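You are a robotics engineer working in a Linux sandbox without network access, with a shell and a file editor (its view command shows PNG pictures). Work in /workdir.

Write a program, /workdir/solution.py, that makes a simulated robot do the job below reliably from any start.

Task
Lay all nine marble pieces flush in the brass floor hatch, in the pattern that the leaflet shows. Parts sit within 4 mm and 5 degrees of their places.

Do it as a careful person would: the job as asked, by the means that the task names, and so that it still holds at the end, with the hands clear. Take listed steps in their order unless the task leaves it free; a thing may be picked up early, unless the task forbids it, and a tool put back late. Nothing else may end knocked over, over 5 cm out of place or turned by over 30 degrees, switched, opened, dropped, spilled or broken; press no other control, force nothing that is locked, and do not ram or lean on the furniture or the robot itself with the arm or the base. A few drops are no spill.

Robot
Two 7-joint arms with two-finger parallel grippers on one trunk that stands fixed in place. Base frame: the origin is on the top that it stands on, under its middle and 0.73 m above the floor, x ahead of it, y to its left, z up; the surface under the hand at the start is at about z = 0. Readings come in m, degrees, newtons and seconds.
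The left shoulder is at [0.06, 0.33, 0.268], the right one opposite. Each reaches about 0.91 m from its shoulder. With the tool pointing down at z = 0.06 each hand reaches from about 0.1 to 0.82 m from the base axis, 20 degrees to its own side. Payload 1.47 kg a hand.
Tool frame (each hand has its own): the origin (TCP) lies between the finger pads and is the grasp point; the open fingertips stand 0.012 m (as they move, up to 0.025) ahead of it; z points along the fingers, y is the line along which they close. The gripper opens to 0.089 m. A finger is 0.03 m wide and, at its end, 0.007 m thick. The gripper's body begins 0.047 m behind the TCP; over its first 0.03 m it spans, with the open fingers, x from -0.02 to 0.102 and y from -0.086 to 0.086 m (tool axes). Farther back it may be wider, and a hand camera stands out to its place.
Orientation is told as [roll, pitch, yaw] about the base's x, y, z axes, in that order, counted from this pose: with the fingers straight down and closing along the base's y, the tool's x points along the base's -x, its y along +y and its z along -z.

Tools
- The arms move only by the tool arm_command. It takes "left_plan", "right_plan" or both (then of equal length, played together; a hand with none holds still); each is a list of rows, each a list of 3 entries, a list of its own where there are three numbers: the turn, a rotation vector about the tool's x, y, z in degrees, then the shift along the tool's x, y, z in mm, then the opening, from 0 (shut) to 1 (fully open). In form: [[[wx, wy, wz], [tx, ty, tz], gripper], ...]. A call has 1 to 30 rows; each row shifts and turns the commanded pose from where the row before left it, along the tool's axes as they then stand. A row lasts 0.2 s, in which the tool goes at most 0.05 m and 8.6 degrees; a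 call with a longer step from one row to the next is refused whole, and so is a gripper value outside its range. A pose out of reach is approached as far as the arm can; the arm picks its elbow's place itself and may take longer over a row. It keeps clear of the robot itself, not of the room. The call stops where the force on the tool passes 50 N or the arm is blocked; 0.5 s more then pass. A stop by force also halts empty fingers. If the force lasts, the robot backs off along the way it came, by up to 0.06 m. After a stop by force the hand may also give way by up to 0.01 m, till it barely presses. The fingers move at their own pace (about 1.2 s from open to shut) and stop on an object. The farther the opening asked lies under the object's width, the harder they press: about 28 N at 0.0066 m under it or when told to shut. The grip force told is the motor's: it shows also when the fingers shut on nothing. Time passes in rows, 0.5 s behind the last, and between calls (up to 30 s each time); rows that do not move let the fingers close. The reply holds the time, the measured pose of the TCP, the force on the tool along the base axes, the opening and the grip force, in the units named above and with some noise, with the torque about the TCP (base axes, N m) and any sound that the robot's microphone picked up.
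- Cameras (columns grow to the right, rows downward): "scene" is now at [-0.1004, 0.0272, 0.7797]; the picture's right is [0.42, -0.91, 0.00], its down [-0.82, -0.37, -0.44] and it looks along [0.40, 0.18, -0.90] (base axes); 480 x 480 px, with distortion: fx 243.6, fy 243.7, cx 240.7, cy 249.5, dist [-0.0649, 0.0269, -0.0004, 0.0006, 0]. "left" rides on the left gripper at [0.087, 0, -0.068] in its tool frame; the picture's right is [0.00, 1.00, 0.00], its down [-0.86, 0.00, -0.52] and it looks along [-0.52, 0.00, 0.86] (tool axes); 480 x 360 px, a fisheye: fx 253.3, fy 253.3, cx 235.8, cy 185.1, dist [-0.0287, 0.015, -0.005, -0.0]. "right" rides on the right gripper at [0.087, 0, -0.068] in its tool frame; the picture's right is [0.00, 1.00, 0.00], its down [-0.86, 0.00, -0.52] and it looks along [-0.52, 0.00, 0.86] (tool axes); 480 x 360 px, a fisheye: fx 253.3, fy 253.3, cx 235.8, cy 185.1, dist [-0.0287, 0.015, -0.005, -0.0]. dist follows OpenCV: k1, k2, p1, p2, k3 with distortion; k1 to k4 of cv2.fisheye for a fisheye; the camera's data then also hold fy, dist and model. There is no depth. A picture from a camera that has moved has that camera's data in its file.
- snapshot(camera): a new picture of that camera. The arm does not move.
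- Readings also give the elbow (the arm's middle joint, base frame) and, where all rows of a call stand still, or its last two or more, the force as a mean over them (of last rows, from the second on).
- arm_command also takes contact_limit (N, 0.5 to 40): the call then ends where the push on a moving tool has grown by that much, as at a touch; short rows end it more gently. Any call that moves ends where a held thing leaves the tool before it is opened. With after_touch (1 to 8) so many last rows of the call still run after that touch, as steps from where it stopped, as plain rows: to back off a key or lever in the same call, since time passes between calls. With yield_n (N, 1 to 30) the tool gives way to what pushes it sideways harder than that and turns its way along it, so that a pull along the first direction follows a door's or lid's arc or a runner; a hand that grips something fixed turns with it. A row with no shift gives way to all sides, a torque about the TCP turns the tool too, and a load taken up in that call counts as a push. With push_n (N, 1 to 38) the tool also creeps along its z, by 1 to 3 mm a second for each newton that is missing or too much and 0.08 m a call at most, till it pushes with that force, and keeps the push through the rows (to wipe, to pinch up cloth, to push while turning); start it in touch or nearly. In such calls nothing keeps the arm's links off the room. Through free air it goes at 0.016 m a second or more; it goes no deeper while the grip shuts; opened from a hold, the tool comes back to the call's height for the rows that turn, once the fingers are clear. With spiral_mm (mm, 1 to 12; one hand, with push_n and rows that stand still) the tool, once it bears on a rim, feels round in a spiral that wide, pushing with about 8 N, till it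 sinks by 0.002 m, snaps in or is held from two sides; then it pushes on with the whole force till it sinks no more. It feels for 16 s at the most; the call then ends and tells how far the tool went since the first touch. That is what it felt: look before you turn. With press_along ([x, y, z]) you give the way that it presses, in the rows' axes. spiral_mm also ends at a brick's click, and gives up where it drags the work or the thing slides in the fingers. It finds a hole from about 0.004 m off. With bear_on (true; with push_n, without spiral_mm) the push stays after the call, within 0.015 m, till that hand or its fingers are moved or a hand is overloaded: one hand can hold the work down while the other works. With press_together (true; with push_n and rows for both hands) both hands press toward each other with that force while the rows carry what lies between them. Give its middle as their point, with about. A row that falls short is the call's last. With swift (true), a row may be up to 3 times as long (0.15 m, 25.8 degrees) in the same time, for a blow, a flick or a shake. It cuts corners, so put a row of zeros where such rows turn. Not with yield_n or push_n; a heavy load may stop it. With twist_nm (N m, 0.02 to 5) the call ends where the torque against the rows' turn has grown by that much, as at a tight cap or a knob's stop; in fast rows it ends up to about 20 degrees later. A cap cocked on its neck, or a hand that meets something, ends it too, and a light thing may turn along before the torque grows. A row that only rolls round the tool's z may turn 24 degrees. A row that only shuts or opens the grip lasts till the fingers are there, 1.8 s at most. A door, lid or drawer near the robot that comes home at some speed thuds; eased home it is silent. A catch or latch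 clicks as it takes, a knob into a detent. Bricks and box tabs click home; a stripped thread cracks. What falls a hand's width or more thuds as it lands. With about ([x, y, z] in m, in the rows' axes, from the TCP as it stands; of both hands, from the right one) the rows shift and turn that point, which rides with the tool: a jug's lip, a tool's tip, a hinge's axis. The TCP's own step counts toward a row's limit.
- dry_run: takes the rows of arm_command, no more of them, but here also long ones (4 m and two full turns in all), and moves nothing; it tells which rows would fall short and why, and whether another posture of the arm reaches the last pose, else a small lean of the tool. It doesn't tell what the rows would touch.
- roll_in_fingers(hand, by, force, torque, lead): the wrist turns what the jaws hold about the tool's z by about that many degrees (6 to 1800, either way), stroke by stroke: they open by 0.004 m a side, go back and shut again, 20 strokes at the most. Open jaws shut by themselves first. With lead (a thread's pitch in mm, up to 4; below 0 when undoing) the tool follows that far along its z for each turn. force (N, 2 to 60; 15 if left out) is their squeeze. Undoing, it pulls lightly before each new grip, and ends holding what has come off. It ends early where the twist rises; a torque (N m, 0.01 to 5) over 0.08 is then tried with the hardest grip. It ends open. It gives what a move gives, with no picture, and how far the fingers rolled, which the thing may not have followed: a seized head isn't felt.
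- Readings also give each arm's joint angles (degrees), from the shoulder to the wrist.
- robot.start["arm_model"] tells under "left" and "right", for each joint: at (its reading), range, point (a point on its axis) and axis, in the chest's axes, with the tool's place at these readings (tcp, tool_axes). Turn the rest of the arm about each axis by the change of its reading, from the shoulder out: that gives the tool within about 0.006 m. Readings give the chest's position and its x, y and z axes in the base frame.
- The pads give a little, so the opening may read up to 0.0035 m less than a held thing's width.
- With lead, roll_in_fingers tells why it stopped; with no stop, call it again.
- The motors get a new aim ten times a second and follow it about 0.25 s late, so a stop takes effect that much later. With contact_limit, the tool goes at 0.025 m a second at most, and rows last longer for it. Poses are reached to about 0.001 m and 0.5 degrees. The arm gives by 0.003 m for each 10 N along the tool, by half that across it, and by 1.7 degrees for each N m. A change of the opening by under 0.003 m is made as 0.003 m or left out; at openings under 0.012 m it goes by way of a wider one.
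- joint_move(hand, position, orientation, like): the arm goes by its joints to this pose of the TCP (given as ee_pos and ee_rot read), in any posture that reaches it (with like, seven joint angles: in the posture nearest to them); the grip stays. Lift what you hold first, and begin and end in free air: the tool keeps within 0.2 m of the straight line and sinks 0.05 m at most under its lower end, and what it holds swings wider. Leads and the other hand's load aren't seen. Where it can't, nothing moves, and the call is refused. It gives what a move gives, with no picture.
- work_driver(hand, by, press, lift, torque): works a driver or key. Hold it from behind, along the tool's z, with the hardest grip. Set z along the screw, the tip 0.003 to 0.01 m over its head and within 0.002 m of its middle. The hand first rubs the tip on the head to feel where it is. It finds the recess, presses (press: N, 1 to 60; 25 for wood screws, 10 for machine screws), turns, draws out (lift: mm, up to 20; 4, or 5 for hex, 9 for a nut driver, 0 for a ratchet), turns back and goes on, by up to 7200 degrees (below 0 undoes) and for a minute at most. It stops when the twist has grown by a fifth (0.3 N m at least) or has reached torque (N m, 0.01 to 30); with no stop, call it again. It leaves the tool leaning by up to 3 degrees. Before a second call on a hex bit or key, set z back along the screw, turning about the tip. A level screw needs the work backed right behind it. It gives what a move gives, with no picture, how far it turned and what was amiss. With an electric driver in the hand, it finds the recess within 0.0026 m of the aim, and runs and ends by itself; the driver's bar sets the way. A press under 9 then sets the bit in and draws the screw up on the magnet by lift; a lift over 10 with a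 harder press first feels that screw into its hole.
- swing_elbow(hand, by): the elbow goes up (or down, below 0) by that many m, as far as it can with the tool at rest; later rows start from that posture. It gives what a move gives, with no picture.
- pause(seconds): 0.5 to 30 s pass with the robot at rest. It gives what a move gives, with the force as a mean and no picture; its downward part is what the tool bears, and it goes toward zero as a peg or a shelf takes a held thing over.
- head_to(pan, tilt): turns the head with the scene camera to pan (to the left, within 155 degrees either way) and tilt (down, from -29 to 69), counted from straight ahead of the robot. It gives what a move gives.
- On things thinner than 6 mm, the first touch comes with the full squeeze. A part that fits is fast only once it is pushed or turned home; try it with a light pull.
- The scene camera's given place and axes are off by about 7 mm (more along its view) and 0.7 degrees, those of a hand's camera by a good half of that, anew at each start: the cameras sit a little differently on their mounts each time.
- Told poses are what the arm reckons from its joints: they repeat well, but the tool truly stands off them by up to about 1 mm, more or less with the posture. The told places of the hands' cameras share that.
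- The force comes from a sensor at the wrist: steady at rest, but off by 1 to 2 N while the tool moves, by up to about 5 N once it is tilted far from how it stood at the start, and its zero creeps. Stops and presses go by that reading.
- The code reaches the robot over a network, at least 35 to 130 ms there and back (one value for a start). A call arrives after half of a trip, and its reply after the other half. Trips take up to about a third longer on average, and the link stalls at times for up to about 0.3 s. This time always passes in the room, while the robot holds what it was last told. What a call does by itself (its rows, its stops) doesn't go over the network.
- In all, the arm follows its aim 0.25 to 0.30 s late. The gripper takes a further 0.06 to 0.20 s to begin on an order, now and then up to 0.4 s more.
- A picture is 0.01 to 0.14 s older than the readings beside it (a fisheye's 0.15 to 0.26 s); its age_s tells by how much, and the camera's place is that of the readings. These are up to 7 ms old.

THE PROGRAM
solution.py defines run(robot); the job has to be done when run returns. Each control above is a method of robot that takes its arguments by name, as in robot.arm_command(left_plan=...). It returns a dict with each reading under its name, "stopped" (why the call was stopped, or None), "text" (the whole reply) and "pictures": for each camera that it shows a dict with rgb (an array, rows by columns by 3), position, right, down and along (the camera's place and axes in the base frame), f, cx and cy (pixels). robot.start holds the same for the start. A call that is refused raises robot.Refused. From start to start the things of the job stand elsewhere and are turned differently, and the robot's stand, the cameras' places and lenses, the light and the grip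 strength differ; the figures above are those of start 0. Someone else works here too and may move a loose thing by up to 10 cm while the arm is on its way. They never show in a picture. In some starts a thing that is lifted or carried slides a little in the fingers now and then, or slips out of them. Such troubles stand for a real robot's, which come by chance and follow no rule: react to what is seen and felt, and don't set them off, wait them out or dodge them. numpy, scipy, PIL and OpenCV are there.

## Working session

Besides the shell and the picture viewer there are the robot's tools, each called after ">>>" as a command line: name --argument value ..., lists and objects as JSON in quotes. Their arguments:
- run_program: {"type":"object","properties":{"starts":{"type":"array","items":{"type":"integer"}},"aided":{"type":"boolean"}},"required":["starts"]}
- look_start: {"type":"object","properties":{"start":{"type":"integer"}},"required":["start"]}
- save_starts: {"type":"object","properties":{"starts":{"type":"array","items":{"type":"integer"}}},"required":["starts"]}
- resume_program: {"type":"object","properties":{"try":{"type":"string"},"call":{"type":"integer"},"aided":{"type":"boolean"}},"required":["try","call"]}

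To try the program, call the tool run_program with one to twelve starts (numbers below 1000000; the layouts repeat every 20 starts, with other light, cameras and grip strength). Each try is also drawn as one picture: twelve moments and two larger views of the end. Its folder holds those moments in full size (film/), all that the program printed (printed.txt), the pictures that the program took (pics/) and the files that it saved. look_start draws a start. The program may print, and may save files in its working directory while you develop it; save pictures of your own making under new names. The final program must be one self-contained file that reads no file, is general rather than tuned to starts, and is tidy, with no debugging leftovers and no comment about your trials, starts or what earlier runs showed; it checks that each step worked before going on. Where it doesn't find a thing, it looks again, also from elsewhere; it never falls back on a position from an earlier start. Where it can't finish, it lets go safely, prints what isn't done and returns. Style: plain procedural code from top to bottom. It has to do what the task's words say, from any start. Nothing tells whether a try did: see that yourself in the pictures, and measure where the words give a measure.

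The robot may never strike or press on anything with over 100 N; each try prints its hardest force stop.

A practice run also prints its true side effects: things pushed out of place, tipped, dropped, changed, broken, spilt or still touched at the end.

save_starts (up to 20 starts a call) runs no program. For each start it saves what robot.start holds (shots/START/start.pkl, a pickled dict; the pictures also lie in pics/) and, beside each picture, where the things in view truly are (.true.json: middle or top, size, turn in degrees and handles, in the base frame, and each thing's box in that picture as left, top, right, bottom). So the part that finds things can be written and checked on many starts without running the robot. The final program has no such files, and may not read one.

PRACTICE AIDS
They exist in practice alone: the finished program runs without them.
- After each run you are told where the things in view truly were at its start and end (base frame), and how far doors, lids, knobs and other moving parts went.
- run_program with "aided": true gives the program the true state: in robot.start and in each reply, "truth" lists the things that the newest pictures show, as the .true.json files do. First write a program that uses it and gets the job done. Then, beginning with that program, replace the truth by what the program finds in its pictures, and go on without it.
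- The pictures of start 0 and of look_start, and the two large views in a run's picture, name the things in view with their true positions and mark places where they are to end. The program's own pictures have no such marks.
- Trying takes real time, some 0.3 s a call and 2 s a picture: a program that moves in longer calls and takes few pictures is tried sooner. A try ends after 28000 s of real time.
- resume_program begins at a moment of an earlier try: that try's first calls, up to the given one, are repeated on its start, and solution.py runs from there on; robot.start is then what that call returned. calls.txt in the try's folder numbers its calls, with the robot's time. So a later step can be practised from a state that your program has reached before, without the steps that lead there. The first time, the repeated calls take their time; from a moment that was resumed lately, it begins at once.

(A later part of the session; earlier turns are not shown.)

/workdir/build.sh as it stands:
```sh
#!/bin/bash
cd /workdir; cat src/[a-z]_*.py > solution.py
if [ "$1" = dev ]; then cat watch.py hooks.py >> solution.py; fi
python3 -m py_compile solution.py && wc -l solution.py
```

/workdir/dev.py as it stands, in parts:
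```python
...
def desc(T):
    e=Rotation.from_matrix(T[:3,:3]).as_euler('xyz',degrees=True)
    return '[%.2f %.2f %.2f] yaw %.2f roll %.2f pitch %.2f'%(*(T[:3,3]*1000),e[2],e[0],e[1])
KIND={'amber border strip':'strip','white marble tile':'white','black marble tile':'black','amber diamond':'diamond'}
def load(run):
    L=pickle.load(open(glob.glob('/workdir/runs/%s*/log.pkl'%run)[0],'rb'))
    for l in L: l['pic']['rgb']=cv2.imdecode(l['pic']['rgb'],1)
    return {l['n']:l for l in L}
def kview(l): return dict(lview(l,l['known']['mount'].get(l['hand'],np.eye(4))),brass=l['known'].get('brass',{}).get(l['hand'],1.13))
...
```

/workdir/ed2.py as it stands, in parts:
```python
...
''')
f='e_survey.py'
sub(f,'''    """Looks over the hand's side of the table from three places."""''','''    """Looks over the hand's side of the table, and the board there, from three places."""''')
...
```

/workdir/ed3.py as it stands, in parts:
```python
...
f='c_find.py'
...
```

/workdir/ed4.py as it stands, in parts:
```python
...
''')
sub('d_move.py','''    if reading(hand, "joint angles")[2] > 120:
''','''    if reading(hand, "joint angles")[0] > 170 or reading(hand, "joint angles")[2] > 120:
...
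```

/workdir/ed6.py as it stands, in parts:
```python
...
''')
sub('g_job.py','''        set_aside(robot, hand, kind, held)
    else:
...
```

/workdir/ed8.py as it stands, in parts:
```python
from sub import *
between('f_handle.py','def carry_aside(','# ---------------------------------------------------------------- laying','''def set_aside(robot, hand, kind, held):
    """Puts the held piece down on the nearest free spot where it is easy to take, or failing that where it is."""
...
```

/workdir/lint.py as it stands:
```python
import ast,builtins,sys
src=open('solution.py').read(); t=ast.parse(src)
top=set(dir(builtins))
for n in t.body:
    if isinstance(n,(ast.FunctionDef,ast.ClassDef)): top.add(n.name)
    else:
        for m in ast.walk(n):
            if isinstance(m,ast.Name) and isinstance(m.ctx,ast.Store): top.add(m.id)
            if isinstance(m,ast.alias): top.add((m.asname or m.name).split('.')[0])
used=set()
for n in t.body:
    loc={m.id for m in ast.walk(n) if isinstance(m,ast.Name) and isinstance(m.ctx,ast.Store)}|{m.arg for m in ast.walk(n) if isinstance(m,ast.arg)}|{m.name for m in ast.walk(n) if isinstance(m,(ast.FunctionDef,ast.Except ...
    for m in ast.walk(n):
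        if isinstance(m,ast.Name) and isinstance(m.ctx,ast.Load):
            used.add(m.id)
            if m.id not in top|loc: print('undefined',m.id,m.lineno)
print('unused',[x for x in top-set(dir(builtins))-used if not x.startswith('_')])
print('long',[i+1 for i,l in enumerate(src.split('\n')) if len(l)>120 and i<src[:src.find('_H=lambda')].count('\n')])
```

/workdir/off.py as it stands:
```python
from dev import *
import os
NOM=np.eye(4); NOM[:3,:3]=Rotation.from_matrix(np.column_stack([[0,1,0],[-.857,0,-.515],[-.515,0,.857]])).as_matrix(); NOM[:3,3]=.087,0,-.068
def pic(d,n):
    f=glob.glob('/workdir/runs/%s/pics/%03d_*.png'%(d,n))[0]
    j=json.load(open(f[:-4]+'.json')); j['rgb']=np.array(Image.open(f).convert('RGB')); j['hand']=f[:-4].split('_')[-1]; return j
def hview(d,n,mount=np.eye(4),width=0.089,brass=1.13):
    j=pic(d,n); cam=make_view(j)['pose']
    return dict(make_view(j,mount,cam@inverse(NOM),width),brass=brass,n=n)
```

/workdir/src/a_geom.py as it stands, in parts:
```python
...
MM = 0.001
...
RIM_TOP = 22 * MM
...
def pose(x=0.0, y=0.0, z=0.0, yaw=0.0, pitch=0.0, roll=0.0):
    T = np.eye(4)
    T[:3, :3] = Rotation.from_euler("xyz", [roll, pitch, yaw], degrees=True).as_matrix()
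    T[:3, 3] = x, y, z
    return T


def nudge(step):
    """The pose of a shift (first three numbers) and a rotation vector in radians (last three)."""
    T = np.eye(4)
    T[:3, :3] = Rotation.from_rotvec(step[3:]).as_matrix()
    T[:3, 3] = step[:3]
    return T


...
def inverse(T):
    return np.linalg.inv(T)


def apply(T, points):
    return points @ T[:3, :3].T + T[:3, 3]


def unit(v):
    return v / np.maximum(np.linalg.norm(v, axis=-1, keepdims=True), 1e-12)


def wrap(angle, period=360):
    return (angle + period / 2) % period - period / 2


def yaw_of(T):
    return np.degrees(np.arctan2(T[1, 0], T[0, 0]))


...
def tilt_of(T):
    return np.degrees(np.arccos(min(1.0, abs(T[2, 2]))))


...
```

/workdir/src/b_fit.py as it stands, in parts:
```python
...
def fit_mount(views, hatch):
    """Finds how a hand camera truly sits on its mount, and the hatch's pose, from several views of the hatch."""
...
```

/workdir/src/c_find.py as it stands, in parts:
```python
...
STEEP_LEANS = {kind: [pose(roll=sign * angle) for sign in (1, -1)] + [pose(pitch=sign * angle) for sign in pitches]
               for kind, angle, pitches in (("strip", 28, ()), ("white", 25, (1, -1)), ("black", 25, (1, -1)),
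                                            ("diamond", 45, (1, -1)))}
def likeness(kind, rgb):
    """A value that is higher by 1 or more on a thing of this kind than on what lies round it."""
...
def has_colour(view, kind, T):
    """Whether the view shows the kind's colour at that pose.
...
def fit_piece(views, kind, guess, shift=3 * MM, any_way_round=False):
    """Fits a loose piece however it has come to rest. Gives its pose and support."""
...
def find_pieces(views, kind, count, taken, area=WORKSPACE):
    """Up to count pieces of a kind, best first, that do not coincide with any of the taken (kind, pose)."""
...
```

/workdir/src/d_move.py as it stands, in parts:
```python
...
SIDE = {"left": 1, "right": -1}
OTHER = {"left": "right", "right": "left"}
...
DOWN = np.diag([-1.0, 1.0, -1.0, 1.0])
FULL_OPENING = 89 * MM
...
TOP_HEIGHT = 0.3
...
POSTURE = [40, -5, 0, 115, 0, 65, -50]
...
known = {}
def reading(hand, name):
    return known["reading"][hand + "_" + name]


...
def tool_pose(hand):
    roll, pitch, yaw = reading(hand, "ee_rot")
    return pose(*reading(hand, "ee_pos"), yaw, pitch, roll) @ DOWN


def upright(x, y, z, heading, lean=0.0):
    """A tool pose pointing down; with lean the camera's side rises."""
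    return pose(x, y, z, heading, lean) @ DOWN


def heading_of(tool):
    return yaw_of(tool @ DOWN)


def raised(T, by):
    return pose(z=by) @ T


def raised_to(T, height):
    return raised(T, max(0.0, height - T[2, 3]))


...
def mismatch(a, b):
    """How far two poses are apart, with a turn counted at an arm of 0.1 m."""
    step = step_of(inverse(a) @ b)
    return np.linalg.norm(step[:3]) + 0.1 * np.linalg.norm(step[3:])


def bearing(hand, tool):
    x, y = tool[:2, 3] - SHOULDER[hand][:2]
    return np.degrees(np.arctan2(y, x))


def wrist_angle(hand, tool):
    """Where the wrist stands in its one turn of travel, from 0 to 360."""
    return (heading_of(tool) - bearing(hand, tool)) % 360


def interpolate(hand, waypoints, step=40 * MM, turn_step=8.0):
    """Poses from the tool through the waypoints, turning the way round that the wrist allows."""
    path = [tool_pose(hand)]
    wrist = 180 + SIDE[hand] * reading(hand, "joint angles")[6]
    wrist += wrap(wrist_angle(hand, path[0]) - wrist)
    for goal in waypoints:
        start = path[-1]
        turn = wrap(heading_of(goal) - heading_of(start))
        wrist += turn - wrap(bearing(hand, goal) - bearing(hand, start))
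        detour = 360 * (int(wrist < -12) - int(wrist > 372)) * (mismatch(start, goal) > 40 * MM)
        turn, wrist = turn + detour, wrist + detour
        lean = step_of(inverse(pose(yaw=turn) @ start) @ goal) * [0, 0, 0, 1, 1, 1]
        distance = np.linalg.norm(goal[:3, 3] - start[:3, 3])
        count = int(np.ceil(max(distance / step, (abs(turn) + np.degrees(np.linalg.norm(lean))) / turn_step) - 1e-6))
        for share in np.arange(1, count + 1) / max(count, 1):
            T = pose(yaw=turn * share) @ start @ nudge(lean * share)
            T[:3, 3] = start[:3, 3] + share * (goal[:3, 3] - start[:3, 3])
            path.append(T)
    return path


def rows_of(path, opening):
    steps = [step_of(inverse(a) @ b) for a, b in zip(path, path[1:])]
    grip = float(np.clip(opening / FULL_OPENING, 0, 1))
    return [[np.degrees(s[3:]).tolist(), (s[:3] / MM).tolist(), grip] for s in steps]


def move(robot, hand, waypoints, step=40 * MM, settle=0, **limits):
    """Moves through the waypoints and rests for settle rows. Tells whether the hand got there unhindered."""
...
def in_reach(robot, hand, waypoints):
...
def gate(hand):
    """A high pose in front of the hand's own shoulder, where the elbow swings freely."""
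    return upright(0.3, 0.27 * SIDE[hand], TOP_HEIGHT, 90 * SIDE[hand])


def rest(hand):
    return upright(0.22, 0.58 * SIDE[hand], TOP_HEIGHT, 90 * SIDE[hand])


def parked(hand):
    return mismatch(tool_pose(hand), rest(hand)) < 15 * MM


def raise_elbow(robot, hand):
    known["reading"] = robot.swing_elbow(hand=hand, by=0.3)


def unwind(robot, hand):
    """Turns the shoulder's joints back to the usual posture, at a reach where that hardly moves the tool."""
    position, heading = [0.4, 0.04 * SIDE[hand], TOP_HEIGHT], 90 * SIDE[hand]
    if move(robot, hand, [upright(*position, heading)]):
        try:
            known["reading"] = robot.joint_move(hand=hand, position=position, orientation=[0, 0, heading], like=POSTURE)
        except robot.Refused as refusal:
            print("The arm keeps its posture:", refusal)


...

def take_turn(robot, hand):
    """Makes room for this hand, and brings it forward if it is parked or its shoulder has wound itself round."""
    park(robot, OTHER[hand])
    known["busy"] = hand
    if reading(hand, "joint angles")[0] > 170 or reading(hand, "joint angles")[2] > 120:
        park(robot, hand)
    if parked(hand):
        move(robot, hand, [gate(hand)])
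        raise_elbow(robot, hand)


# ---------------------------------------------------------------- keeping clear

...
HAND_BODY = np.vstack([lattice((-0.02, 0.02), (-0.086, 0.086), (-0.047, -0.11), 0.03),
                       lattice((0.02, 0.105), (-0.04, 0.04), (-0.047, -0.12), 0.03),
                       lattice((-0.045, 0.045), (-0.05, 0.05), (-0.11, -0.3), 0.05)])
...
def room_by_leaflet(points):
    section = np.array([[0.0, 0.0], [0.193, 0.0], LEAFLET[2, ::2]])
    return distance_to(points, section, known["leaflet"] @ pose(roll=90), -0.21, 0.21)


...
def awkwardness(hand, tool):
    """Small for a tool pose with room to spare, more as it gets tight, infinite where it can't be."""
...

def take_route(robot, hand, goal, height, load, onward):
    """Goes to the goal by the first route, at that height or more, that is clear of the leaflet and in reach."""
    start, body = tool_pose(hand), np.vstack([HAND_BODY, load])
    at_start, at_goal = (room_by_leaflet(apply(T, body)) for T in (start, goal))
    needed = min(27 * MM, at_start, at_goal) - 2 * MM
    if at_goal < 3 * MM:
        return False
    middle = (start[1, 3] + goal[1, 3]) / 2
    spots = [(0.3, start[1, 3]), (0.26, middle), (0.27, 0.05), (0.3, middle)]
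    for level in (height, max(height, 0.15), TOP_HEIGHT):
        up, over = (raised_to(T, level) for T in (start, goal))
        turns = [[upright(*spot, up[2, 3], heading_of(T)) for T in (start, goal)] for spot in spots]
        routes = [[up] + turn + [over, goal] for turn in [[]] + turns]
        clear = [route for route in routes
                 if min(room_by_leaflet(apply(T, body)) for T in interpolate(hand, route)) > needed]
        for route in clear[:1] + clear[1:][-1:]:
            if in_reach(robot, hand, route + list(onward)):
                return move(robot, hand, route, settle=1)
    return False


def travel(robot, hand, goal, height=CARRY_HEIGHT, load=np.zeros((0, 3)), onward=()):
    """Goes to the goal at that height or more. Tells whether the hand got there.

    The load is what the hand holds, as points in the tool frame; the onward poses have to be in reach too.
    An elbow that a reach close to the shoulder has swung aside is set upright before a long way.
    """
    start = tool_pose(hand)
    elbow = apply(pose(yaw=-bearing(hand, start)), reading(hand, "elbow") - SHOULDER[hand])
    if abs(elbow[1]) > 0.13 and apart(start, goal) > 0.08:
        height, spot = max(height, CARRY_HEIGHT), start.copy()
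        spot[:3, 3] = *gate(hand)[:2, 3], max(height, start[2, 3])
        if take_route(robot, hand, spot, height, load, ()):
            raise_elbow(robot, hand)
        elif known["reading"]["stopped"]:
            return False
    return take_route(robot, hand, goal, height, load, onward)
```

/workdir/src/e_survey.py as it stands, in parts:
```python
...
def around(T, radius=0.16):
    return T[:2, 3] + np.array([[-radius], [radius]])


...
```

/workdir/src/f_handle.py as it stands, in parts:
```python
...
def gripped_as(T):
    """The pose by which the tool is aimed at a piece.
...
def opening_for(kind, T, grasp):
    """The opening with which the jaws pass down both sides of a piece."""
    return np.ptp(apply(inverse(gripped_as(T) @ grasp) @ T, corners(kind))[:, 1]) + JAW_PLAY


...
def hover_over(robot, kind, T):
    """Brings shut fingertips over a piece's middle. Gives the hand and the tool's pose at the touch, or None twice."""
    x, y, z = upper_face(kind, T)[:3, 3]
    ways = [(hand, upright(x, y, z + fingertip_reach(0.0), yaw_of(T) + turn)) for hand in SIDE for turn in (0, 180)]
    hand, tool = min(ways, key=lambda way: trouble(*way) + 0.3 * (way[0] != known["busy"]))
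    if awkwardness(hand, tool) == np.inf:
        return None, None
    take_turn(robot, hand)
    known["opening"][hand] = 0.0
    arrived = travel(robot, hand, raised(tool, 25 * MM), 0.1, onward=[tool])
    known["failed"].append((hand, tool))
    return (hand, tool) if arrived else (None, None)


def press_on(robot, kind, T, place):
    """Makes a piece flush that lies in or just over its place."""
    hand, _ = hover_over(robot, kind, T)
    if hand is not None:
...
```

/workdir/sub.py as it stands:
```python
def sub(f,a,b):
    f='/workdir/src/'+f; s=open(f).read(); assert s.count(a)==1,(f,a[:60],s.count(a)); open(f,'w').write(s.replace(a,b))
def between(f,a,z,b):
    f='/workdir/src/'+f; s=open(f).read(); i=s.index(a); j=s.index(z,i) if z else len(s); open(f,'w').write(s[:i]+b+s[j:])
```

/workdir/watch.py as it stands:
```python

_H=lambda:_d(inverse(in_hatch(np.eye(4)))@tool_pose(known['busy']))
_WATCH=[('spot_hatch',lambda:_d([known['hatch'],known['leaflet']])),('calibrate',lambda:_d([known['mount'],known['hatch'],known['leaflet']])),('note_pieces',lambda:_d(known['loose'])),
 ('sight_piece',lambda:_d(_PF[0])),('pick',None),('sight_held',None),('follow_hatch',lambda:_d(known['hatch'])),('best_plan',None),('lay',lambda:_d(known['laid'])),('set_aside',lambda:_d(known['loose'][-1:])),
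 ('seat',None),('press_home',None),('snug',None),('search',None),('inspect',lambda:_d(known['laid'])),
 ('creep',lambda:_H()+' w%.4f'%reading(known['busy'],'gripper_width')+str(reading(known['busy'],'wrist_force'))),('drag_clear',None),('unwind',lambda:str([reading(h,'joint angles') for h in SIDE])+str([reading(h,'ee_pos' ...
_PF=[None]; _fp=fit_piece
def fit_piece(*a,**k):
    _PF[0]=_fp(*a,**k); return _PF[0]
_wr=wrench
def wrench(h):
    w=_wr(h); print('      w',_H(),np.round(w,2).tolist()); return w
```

>>> resume_program --try "runs/034_start210" --call 436

```text
start 210: the program crashed; ended at 694 s after 2 calls; force stops 0; side effects: none; picture: runs/042_start210/film.png
truly, at the start (base frame, m): floor hatch middle [0.359, 0.173, 0.011], turned 90.0 degrees; amber border strip middle [0.222, 0.428, 0.016], turned 69.0 degrees; white marble tile middle [0.291, 0.028, 0.016], turned -150.0 degrees; amber border strip middle [0.281, 0.393, 0.016], turned 87.0 degrees; black marble tile middle [0.405, -0.114, 0.016], turned 105.0 degrees; amber border strip middle [0.361, 0.386, 0.016], turned -97.0 degrees; white marble tile middle [0.394, 0.002, 0.016], turned 71.0 degrees; amber border strip middle [0.417, 0.473, 0.016], turned 88.0 degrees; black marble tile middle [0.108, -0.171, 0.008], turned 126.0 degrees; amber diamond middle [0.305, -0.055, 0.016], turned -90.0 degrees; blue parts board middle [0.305, -0.055, 0.004], turned -90.0 degrees; leaflet middle [0.578, 0.232, 0.133], turned -86.0 degrees; blue parts board middle [0.309, 0.391, 0.004], turned -93.0 degrees
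truly, at the end (base frame, m): floor hatch middle [0.359, 0.173, 0.011], turned 90.0 degrees; amber border strip middle [0.359, 0.111, 0.014], turned 0.0 degrees; white marble tile middle [0.386, 0.148, 0.014], turned -90.0 degrees; amber border strip middle [0.296, 0.173, 0.014], turned -90.0 degrees; black marble tile middle [0.405, -0.114, 0.016], turned 105.0 degrees; amber border strip middle [0.422, 0.174, 0.014], turned 90.0 degrees; white marble tile middle [0.333, 0.199, 0.014], turned 90.0 degrees; amber border strip middle [0.359, 0.237, 0.014], turned -180.0 degrees; black marble tile middle [0.108, -0.171, 0.008], turned 126.0 degrees; amber diamond middle [0.305, -0.055, 0.016], turned -90.0 degrees; blue parts board middle [0.305, -0.055, 0.004], turned -90.0 degrees; leaflet middle [0.578, 0.232, 0.133], turned -86.0 degrees
start [0.3746, 0.2005, 0.058] [0.2, -0.3, -179.7] [151, -34, -114, 127, 136, -47, -113] 688.5 None ['left hand would fall short: row 10, 11, 12, 13, 14, 15, 16, 17, 18 (row 10: joint 1 at its end (1 is at the shoulder); short by 0.044 m and 0.0 degrees; another posture of the arm reaches the last pos']
up [0.3738, 0.1999, 0.301] [0.1, 0.1, -179.7] [128, -24, -83, 104, 155, -80, -130] 690.5 None []
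jm [0.3998, 0.0402, 0.3] [0.0, 0.2, 90.0] [42, -6, -1, 112, 0, 74, -50] 694.4 None []
]
right_ee_rot: [0.0, 0.0, -90.1]
right_wrist_force: [-0.2, -0.2, -0.7]
right_wrist_torque: [0.04, -0.05, 0.0]
right_gripper_width: 0.0589
right_grip_force: 0.0
right_joint angles: [-51.6, -36.3, -4.2, 137.0, -2.5, 79.3, -144.4]
right_elbow: [-0.0238, -0.229, 0.535]
chest position: [0.0001, -0.0001, 0.268]
chest axes: [[1.0, 0.0, 0.0], [0.0, 1.0, 0.0], [0.0, 0.0, 1.0]]
head pan, tilt: [20.0, 62.1]
```

```bash
cd /workdir && for d in runs/0{26,27,28,29,30,31,32}_start*; do awk -v d=$d '/spot_hatch/{exit} /short|block|stopped|unwind/{print d": "substr($0,1,200)}' $d/printed.txt; done | head -30; echo ---; grep -h "fall short\|out of reach" runs/0{26,27,28,29,30,31,32}_start*/printed.txt | grep -v " dry " | cut -c1-260 | head -30
```

```text
runs/026_start58: #4 unwind (left) -> None [[35.2, -6.3, 4.9, 111.9, 0.6, 74.4, -50.3], [-174.5, 54.5, 139.6, 134.5, -32.0, 92.1, -111.9]][[0.4004, 0.0408, 0.3001], [0.2186, -0.579, 0.3016]]
runs/026_start58:    #45 arm_command left [0.3153, 0.201, 0.0465] w 0.0 F [0.0, -0.4, 0.1] stopped in row 8 (left hand): the force on the tool changed by as much as was asked; the commanded pose now li []
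runs/026_start58: #61 unwind (right) -> None [[-30.5, -38.9, -19.5, 136.7, -12.5, 80.9, -134.2], [39.9, -6.2, 0.6, 112.0, -0.1, 74.3, -49.4]][[0.2204, 0.5793, 0.3001], [0.4002, -0.0396, 0.2999]]
runs/028_start114:    #8 arm_command left [0.3611, 0.058, 0.0382] w 0.0387 F [0.2, 0.0, 0.8] stopped in row 26 (left hand): the force on the tool changed by as much as was asked; the commanded pose now l []
runs/028_start114:    #23 arm_command right [0.3621, 0.0603, 0.0384] w 0.0392 F [-0.4, -0.1, 0.8] stopped in row 28 (right hand): the force on the tool changed by as much as was asked; the commanded pose now  []
runs/028_start114:    #32 arm_command right [0.3528, 0.0624, 0.0385] w 0.0392 F [-0.2, -0.2, 0.6] stopped in row 27 (right hand): the force on the tool changed by as much as was asked; the commanded pose now  []
runs/028_start114:    #41 arm_command right [0.3684, 0.0587, 0.0388] w 0.0392 F [-0.4, -0.9, 0.7] stopped in row 27 (right hand): the force on the tool changed by as much as was asked; the commanded pose now  []
runs/028_start114:    #56 arm_command left [0.3531, 0.0583, 0.0359] w 0.0384 F [0.8, -2.1, -0.2] stopped in row 28 (left hand): the force on the tool changed by as much as was asked; the commanded pose now l []
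runs/028_start114:    #71 arm_command left [0.2567, -0.1129, 0.0403] w 0.0285 F [0.4, 0.3, 0.3] stopped in row 8 (left hand): the force on the tool changed by as much as was asked; the commanded pose now li []
runs/028_start114:    #233 arm_command right [0.2144, -0.1857, 0.0302] w 0.0493 F [0.3, -0.6, 0.5] stopped in row 11 (right hand): the force on the tool changed by as much as was asked; the commanded pose now  []
runs/028_start114: #300 unwind (right) -> None [[-22.5, -40.7, -25.1, 136.2, -16.2, 82.3, -129.7], [38.8, -6.5, 1.4, 112.3, 0.3, 74.1, -49.9]][[0.2209, 0.5794, 0.2999], [0.4, -0.0411, 0.2996]]
---
```

```bash
cd /workdir && PYTHONPATH=. python3 - <<'E'
from sub import sub, between
between('d_move.py','def interpolate(','def rows_of(','''def interpolate(hand, waypoints, step=40 * MM, turn_step=8.0):
    """Poses from the tool through the waypoints.

    The tool leans by the shortest way, and turns about its own axis the way round that the wrist allows.
    """
    path = [tool_pose(hand)]
    wrist = 180 + SIDE[hand] * reading(hand, "joint angles")[6]
    wrist += wrap(wrist_angle(hand, path[0]) - wrist)
    for goal in waypoints:
        start = path[-1]
        x, y, z = (inverse(start) @ goal)[:3, 2]
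        lean = unit(np.array([0, 0, 0, -y, x, 0])) * np.arctan2(np.hypot(x, y), z)
        turn = -yaw_of(inverse(start @ nudge(lean)) @ goal)
        wrist += turn - wrap(bearing(hand, goal) - bearing(hand, start))
        detour = 360 * (int(wrist < -12) - int(wrist > 372)) * (mismatch(start, goal) > 40 * MM)
        turn, wrist = turn + detour, wrist + detour
        distance = np.linalg.norm(goal[:3, 3] - start[:3, 3])
        count = int(np.ceil(max(distance / step, (abs(turn) + np.degrees(np.linalg.norm(lean))) / turn_step) - 1e-6))
        for share in np.arange(1, count + 1) / max(count, 1):
            T = start @ nudge(lean * share) @ pose(yaw=-turn * share)
            T[:3, 3] = start[:3, 3] + share * (goal[:3, 3] - start[:3, 3])
            path.append(T)
    return path


''')
between('d_move.py','def unwind(','# ---------------------------------------------------------------- keeping clear','''def wrist_flipped(hand):
    return reading(hand, "joint angles")[5] < 0


def unwind(robot, hand):
    """Turns the raised arm's joints back to the usual posture, at a reach where that hardly moves the tool."""
    position, heading = [0.4, 0.04 * SIDE[hand], TOP_HEIGHT], 90 * SIDE[hand]
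    if not wrist_flipped(hand):
        move(robot, hand, [upright(*position, heading)])
    try:
        known["reading"] = robot.joint_move(hand=hand, position=position, orientation=[0, 0, heading], like=POSTURE)
    except robot.Refused as refusal:
        print("The arm keeps its posture:", refusal)
        move(robot, hand, [upright(*position, heading_of(tool_pose(hand)))])


def park(robot, hand):
    """Takes the hand up and out to its own side, in the usual posture. Tells whether it got there."""
    for _ in range(3):
        if parked(hand):
            break
        move(robot, hand, [raised_to(tool_pose(hand), TOP_HEIGHT)])
        usual = not wrist_flipped(hand) and move(robot, hand, [gate(hand)]) and reading(hand, "joint angles")[1] < 0
        if not usual and tool_pose(hand)[2, 3] > 0.2:
            unwind(robot, hand)
        if move(robot, hand, [gate(hand), rest(hand)]):
            raise_elbow(robot, hand)
    return parked(hand)


def take_turn(robot, hand):
    """Parks the other hand, and brings this one forward if it is parked or its arm has wound itself round.

    Tells whether the other hand is out of the way.
    """
    if not park(robot, OTHER[hand]):
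        return False
    known["busy"] = hand
    if reading(hand, "joint angles")[0] > 170 or reading(hand, "joint angles")[2] > 120 or wrist_flipped(hand):
        park(robot, hand)
    if parked(hand):
        move(robot, hand, [gate(hand)])
        raise_elbow(robot, hand)
    return True


''')
between('d_move.py','def take_route(','def travel(','''def take_route(robot, hand, goal, height, load, onward):
    """Goes to the goal by the first route, at that height or more, that is clear and in reach."""
    start, body = tool_pose(hand), np.vstack([HAND_BODY, load])
    at_start, at_goal = (room_by_leaflet(apply(T, body)) for T in (start, goal))
    if at_goal < 3 * MM:
        return False

    def is_clear(route):
        """The hand keeps off the leaflet, and doesn't dip toward the table as it turns."""
        path, level = interpolate(hand, route), min(route[0][2, 3], route[-2][2, 3])
        lowest = min(apply(T, body)[:, 2].min() for T in path if T[2, 3] > level - MM)
        floor = min([45 * MM] + [apply(T, body)[:, 2].min() for T in (route[0], route[-2])])
        room = min(room_by_leaflet(apply(T, body)) for T in path)
        return lowest > floor - 5 * MM and room > min(27 * MM, at_start, at_goal) - 2 * MM

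    middle = (start[1, 3] + goal[1, 3]) / 2
    spots = [(0.3, start[1, 3]), (0.26, middle), (0.27, 0.05), (0.3, middle)]
    for level in (height, max(height, 0.15), TOP_HEIGHT):
        up, over = (raised_to(T, level) for T in (start, goal))
        turns = [[upright(*spot, up[2, 3], heading_of(T)) for T in (start, goal)] for spot in spots]
        clear = list(filter(is_clear, [[up] + turn + [over, goal] for turn in [[]] + turns]))
        for route in clear[:1] + clear[1:][-1:]:
            if in_reach(robot, hand, route + list(onward)):
                return move(robot, hand, route, settle=1)
    return False


''')
sub('e_survey.py','''    take_turn(robot, hand)
    known["mount"][hand], views = np.eye(4), []
''','''    if not take_turn(robot, hand):
        return False
    known["mount"][hand], views = np.eye(4), []
''')
sub('e_survey.py','''    take_turn(robot, hand)
    known["opening"][hand] = FULL_OPENING
''','''    if not take_turn(robot, hand):
        return []
    known["opening"][hand] = FULL_OPENING
''')
sub('f_handle.py','''    if awkwardness(hand, tool) == np.inf:
        return None, None
    take_turn(robot, hand)
    known["opening"][hand] = 0.0
    arrived = travel(robot, hand, raised(tool, 25 * MM), 0.1, onward=[tool])
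    known["failed"].append((hand, tool))
    return (hand, tool) if arrived else (None, None)
''','''    known["failed"].append((hand, tool))
    if awkwardness(hand, tool) == np.inf or not take_turn(robot, hand):
        return None, None
    known["opening"][hand] = 0.0
    arrived = travel(robot, hand, raised(tool, 25 * MM), 0.1, onward=[tool])
    return (hand, tool) if arrived else (None, None)
''')
sub('g_job.py','''    take_turn(robot, hand)
    tool, known["opening"][hand] = gripped_as(T) @ grasp, opening_for(kind, T, grasp)
''','''    tool = gripped_as(T) @ grasp
    if not take_turn(robot, hand):
        known["failed"].append((hand, tool))
        return
    known["opening"][hand] = opening_for(kind, T, grasp)
''')
E
./build.sh && python3 lint.py && cat dev.py | head -60
```

```text
1721 solution.py
unused ['run']
long []
import pickle,glob,time,json
from PIL import Image
for f in sorted(glob.glob('/workdir/src/[a-z]_*.py')): exec(compile(open(f).read(),f,'exec'))
DOWN=np.diag([-1.,1,-1,1])
def tool_of(r,h):
    a=r[h+'_ee_rot']; return pose(*r[h+'_ee_pos'],yaw=a[2],pitch=a[1],roll=a[0])@DOWN
def lview(l,mount=np.eye(4)):
    h=l['hand']
    if h=='scene': return make_view(l['pic'])
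    return make_view(l['pic'],mount,tool_of(l['r'],h),l['r'][h+'_gripper_width'])
def draw(view,items,S=3,crop=None,mask=True):
    im=cv2.resize(view['image'],None,fx=S,fy=S,interpolation=cv2.INTER_CUBIC).clip(0,255).astype(np.uint8)
    if mask:
        c,_=cv2.findContours(cv2.resize(view['clear'],None,fx=S,fy=S,interpolation=cv2.INTER_NEAREST),cv2.RETR_LIST,cv2.CHAIN_APPROX_NONE); cv2.drawContours(im,c,-1,(0,160,255),1)
    for edges,T in items:
        e=trace(view,edges,T,3)[3]
        for u in to_pixels(view,apply(T,e[:,0])): cv2.circle(im,tuple(np.round(((u+0.5)*S-0.5)*8).astype(int)),8,(0,255,0),-1,cv2.LINE_AA,3)
    if crop:
        u=(to_pixels(view,items[0][1][:3,3])*S).astype(int); im=np.pad(im,((crop,crop),(crop,crop),(0,0))); u=np.clip(u,0,[im.shape[1]-2*crop,im.shape[0]-2*crop]); im=im[u[1]:u[1]+2*crop,u[0]:u[0]+2*crop]
    return im
def sheet(ims,n,name='v/a.png'):
    ims=list(ims); ims+=[ims[0]*0]*(-len(ims)%n)
    Image.fromarray(np.vstack([np.hstack(ims[i:i+n]) for i in range(0,len(ims),n)])).save('/workdir/'+name)
def desc(T):
    e=Rotation.from_matrix(T[:3,:3]).as_euler('xyz',degrees=True)
    return '[%.2f %.2f %.2f] yaw %.2f roll %.2f pitch %.2f'%(*(T[:3,3]*1000),e[2],e[0],e[1])
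KIND={'amber border strip':'strip','white marble tile':'white','black marble tile':'black','amber diamond':'diamond'}
def load(run):
    L=pickle.load(open(glob.glob('/workdir/runs/%s*/log.pkl'%run)[0],'rb'))
    for l in L: l['pic']['rgb']=cv2.imdecode(l['pic']['rgb'],1)
    return {l['n']:l for l in L}
def kview(l): return dict(lview(l,l['known']['mount'].get(l['hand'],np.eye(4))),brass=l['known'].get('brass',{}).get(l['hand'],1.13))
def zoom(l,u,v,r=50,S=8,g=0.6):
    im=np.pad(l['pic']['rgb'],((r,r),(r,r),(0,0)))[v:v+2*r,u:u+2*r].astype(np.float32)
    return (255*(cv2.resize(im,None,fx=S,fy=S,interpolation=cv2.INTER_CUBIC).clip(0,255)/255)**g).astype(np.uint8)
```

```bash
cd /workdir && cat > t60.py <<'E'
from off import *
rng=np.random.default_rng(1); worst=0; big=0
for i in range(300):
    a=upright(*rng.uniform([.2,-.1,.08],[.4,.3,.2]),rng.uniform(-180,180),rng.choice([0,0,15,45,68]))@pose(yaw=rng.uniform(-30,30))
    b=upright(*rng.uniform([.2,-.1,.08],[.4,.3,.2]),rng.uniform(-180,180),rng.choice([0,0,15,45,68]))@pose(yaw=rng.uniform(-30,30))
    e=Rotation.from_matrix((a@DOWN)[:3,:3]).as_euler('xyz',degrees=True)
    known['reading']={'left_ee_pos':a[:3,3],'left_ee_rot':e,'left_joint angles':[0]*6+[wrist_angle('left',a)-180]}
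    p=interpolate('left',[b]); worst=max(worst,mismatch(p[-1],b)); r=rows_of(p,0.05)
    big=max(big,max(np.linalg.norm(x[0]) for x in r))
print('end mismatch',worst,'largest row turn',big)
d='034_start210'; hatch=pose(.359,.173,RIM_TOP,0); M={}
for h,ns in (('right',(18,21,25,28)),('left',(51,54,58,61))):
    M[h],H=fit_mount([hview(d,n) for n in ns],hatch); print(h,desc(H))
pickle.dump(M,open('m210.pkl','wb'))
E
python3 t60.py; cat > t61.py <<'E'
from off import *
import sys
d='034_start210'; M=pickle.load(open('m210.pkl','rb'))
ns=[319,323,326,329,332,336,345,347,349,353,356,359,362,367,370,372]
V={n:hview(d,n,M[pic(d,n)['hand']],0.089 if n in(319,323,353,356) else 0.062) for n in ns}
def go(tag):
    print(tag)
    for pair in ((319,323),(353,356)):
        t=time.time(); f=find_pieces([V[n] for n in pair],'white',1,[('white',pose(.386,.148,.014,-90))],around(pose(.35,.15)))
        print(' find',pair,[desc(T) for T in f],'%.1fs'%(time.time()-t))
        if pair==(319,323): T=f[0]
    for n in ns[2:]:
        if n in (353,356): continue
        T,s=fit_piece([V[n]],'white',T,any_way_round=True); print('  ',n,desc(T),'tilt %.0f s %.2f'%(tilt_of(T),s))
go('old')
for k in('white','black'): STEEP_LEANS[k]+=[pose(**{ax:a}) for ax in('roll','pitch') for a in(50,-50)]
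go('with 50')
E
python3 t61.py
```

```text
end mismatch 1.453955577290652e-16 largest row turn 7.994998382906678
right [358.13 173.91 22.00] yaw 0.27 roll 0.00 pitch 0.00
left [360.52 172.92 22.00] yaw 0.03 roll 0.00 pitch 0.00
old
 find (319, 323) [] 2.9sTraceback (most recent call last):
  File "/workdir/t61.py", line 15, in <module>
    go('old')
    ~~^^^^^^^
  File "/workdir/t61.py", line 11, in go
    if pair==(319,323): T=f[0]
                          ~^^^
IndexError: list index out of range
```

```bash
cd /workdir && cat > t61.py <<'E'
from off import *
import sys
d='034_start210'; M=pickle.load(open('m210.pkl','rb'))
ns=[319,323,326,329,332,336,345,347,349,353,356,359,362,367,370,372]
V={n:hview(d,n,M[pic(d,n)['hand']],0.089 if n in(319,323,353,356) else 0.062) for n in ns}
def go(tag):
    print(tag)
    for pair in ((319,323),(353,356),(326,329)):
        t=time.time(); f=find_pieces([V[n] for n in pair],'white',1,[('white',pose(.386,.148,.014,-90))],around(pose(.35,.15)))
        print(' find',pair,[desc(T) for T in f],'%.1fs'%(time.time()-t))
    for n in ns:
        T,s=fit_piece([V[n]],'white',pose(.367,.084,.016,90),any_way_round=True); print('  ',n,desc(T),'tilt %.0f s %.2f'%(tilt_of(T),s),has_colour(V[n],'white',T))
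go('old')
for k in('white','black'): STEEP_LEANS[k]+=[pose(**{ax:a}) for ax in('roll','pitch') for a in(50,-50)]
go('with 50')
E
python3 t61.py
```

```text
old
 find (319, 323) [] 3.8s
 find (353, 356) ['[368.83 85.34 24.28] yaw 90.61 roll -2.71 pitch -31.66'] 2.7s
 find (326, 329) ['[366.48 82.70 25.16] yaw 90.07 roll 0.03 pitch -54.06'] 2.2s
   319 [364.20 83.69 25.66] yaw 85.51 roll 5.95 pitch -13.17 tilt 14 s 0.68 True
   323 [373.90 80.98 22.94] yaw 101.31 roll -12.46 pitch -10.92 tilt 17 s 0.73 True
   326 [366.46 82.46 26.78] yaw 90.65 roll 4.55 pitch -35.19 tilt 35 s 0.85 True
   329 [367.70 82.46 17.17] yaw 86.50 roll -7.88 pitch 9.45 tilt 12 s 0.62 True
   332 [367.73 83.75 25.20] yaw 88.54 roll 4.13 pitch -54.39 tilt 54 s 0.91 True
   336 [366.41 78.29 27.02] yaw 177.72 roll 0.00 pitch -0.00 tilt 0 s 0.51 True
   345 [369.99 75.83 20.01] yaw 0.22 roll -7.74 pitch -0.95 tilt 8 s 0.62 True
   347 [365.94 77.39 21.09] yaw 89.56 roll 0.00 pitch -0.00 tilt 0 s 0.51 False
   349 [372.84 81.15 20.43] yaw 4.27 roll 16.71 pitch -8.42 tilt 19 s 0.57 True
   353 [364.84 85.05 20.54] yaw 6.80 roll 13.57 pitch 12.93 tilt 19 s 0.65 True
   356 [371.31 83.98 21.13] yaw 86.17 roll -15.36 pitch -12.22 tilt 20 s 0.73 True
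   359 [369.03 83.35 17.81] yaw 86.33 roll -8.29 pitch 8.10 tilt 12 s 0.62 True
   362 [368.24 85.74 16.88] yaw 90.80 roll 3.98 pitch -23.83 tilt 24 s 0.77 True
   367 [369.55 83.17 23.89] yaw 87.13 roll -12.56 pitch -21.17 tilt 24 s 0.77 True
   370 [368.32 83.73 25.52] yaw 89.14 roll 3.05 pitch -54.53 tilt 55 s 0.89 True
   372 [370.83 85.56 14.88] yaw 89.14 roll -0.00 pitch 0.00 tilt 0 s 0.60 True
with 50
 find (319, 323) [] 3.0s
 find (353, 356) ['[368.48 83.73 23.92] yaw 89.82 roll 0.39 pitch -53.14'] 2.7s
 find (326, 329) ['[366.50 82.64 25.40] yaw 89.99 roll 0.17 pitch -54.20'] 2.8s
   319 [363.74 83.30 24.29] yaw 86.75 roll 2.75 pitch -50.63 tilt 51 s 0.97 True
   323 [373.90 80.98 22.94] yaw 101.31 roll -12.46 pitch -10.92 tilt 17 s 0.73 True
   326 [366.46 82.46 26.78] yaw 90.65 roll 4.55 pitch -35.19 tilt 35 s 0.85 True
   329 [365.96 82.28 25.35] yaw 90.47 roll -0.49 pitch -53.05 tilt 53 s 0.90 True
   332 [368.03 83.32 26.40] yaw 88.65 roll 3.47 pitch -54.99 tilt 55 s 0.92 True
   336 [366.41 78.29 27.02] yaw 177.72 roll 0.00 pitch -0.00 tilt 0 s 0.51 True
   345 [367.96 83.03 23.37] yaw -0.11 roll 52.47 pitch 0.41 tilt 52 s 0.75 True
   347 [368.78 83.54 24.20] yaw 85.63 roll 4.59 pitch -52.56 tilt 53 s 0.85 True
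   349 [372.84 81.15 20.43] yaw 4.27 roll 16.71 pitch -8.42 tilt 19 s 0.57 True
   353 [369.39 83.49 26.41] yaw -0.33 roll 54.81 pitch -0.58 tilt 55 s 0.73 True
   356 [367.53 82.66 26.31] yaw 89.41 roll 1.69 pitch -53.77 tilt 54 s 0.90 True
   359 [366.99 83.03 25.73] yaw 93.28 roll -4.74 pitch -53.35 tilt 53 s 0.89 True
   362 [370.10 81.31 29.69] yaw 90.75 roll -0.89 pitch -47.92 tilt 48 s 0.92 True
   367 [367.38 82.38 26.13] yaw 90.35 roll 0.11 pitch -54.62 tilt 55 s 0.90 True
   370 [368.70 83.38 26.62] yaw 88.11 roll 4.72 pitch -55.30 tilt 55 s 0.92 True
   372 [367.84 83.22 24.93] yaw 89.99 roll 0.13 pitch -53.70 tilt 54 s 0.92 True
```

```bash
cd /workdir && cat > t62.py <<'E'
from dev import *
import sys
from multiprocessing import Pool
OLD={k:list(v) for k,v in STEEP_LEANS.items()}
EXTRA=[pose(**{ax:a}) for ax in('roll','pitch') for a in(50,-50)]
def one(run):
    out=[]
    for n,l in load(run).items():
        if l['tag']!='pick' or not l['truth']: continue
        v=kview(l); tool=v['tool']; aim=tool[:3,3]+tool[:3,2]*(tool[2,3]-.016)/-tool[2,2]
        c=[(np.hypot(*(T[:2,3]-aim[:2])),k,T) for k,T in l['known']['loose']]
        if not c: continue
        _,k,T=min(c,key=lambda e:e[0])
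        if k not in('white','black'): continue
        tr=[t for t in l['truth'] if KIND.get(t['name'])==k and np.hypot(*(np.array(t['centre'][:2])-T[:2,3]))<.015]
        if not tr: continue
        STEEP_LEANS[k]=OLD[k]; a=fit_piece([v],k,T)
        if a[1]>0.85: out.append((run,n,k,tr[0]['tilt'],tilt_of(a[0]),a[1],tilt_of(a[0]),a[1])); continue
        STEEP_LEANS[k]=OLD[k]+EXTRA; b=fit_piece([v],k,T)
        out.append((run,n,k,tr[0]['tilt'],tilt_of(a[0]),a[1],tilt_of(b[0]),b[1]))
    return out
runs=[r.split('/')[-2] for r in sorted(glob.glob('runs/0[23]*/log.pkl')) if int(r.split('/')[-2][:3])>=22]
with Pool(2) as p: R=sum(p.map(one,runs),[])
print(len(runs),len(R),'low support',sum(r[5]<0.8 for r in R))
for r in R:
    if abs(r[4]-r[6])>3: print(r[:4],np.round(r[4:],2))
E
time python3 t62.py
```

```text
62 558 low support 50
real	1m34.857s
user	2m36.245s
sys	0m2.031s
```

```bash
cd /workdir && PYTHONPATH=. python3 - <<'E'
from sub import sub, between
between('c_find.py','STEEP_LEANS = ','def likeness(','''STEEP_LEANS = {kind: [pose(roll=sign * roll, pitch=sign * pitch) for roll, pitch in leans for sign in (1, -1)]
               for kinds, leans in ((["strip"], [(28, 0)]), (["diamond"], [(45, 0), (0, 45)]),
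                                    (["white", "black"], [(25, 0), (0, 25), (50, 0), (0, 50)])) for kind in kinds}


''')
E
./build.sh && python3 lint.py; cat force.py; echo ------; cat stress.py; echo -----; cat ev
```

```text
1721 solution.py
unused ['run']
long []

_ud=upside_down
def upside_down(view, held):
    return _ud(view, held) or known["turnovers"] == 0
------


# ---- stress test: drops pieces on the rim
MOST_TRIES = 70
_lay0 = lay
_drops = {"strip": 4, "white": 1, "black": 1, "diamond": 3}
def lay(robot, hand, kind, held, place):
    rng = np.random.default_rng(int(known["reading"]["time_s"] * 1000))
    if _drops[kind] > 0 and rng.random() < (0.6 if kind != "diamond" else 1):
        for _ in range(6):
            side = rng.choice([90, -90, 180])
            off = rng.uniform(2, 9) * rng.choice([1, 1, -1])
            yaw = 90 + rng.normal() * (4 if kind == "strip" else 20) + rng.choice([0, 180])
            T = in_hatch(pose(yaw=side) @ pose((78.5 + off) * MM, rng.uniform(-20, 20) * MM, 32 * MM, yaw))
            tool = T @ inverse(held)
            if awkwardness(hand, tool) < 1.5 and travel(robot, hand, tool, CARRY_HEIGHT, apply(held, corners(kind))):
                _drops[kind] -= 1
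                print("DROP", kind, side, round(off, 1))
                set_opening(robot, hand, 70 * MM)
                return
            if not holding(hand, kind):
                return
    _lay0(robot, hand, kind, held, place)
-----
#!/bin/bash
# ev RUN : notable events of each try
for d in /workdir/runs/$1_start*; do s=${d##*start}; echo "== $s"; /workdir/p $1 $s | grep -E "left the tool|dry |set_aside|drag|END|search|Traceback|Error|seat.*False|press_home.*False|snug.*False|pick.*None|best_plan.*None|sight_held.*None|follow_hatch.*False|calibrate.*False|Not done|refused|arm_command" | grep -v "TOUCH" | cut -c1-${W:-150} | awk '/ dry /{n++; if(n%6!=1) next} {print}'; done
```

```bash
cd /workdir && cat src/[a-z]_*.py force.py watch.py hooks.py > solution.py && python3 -m py_compile solution.py
```

```text
(no output)
```

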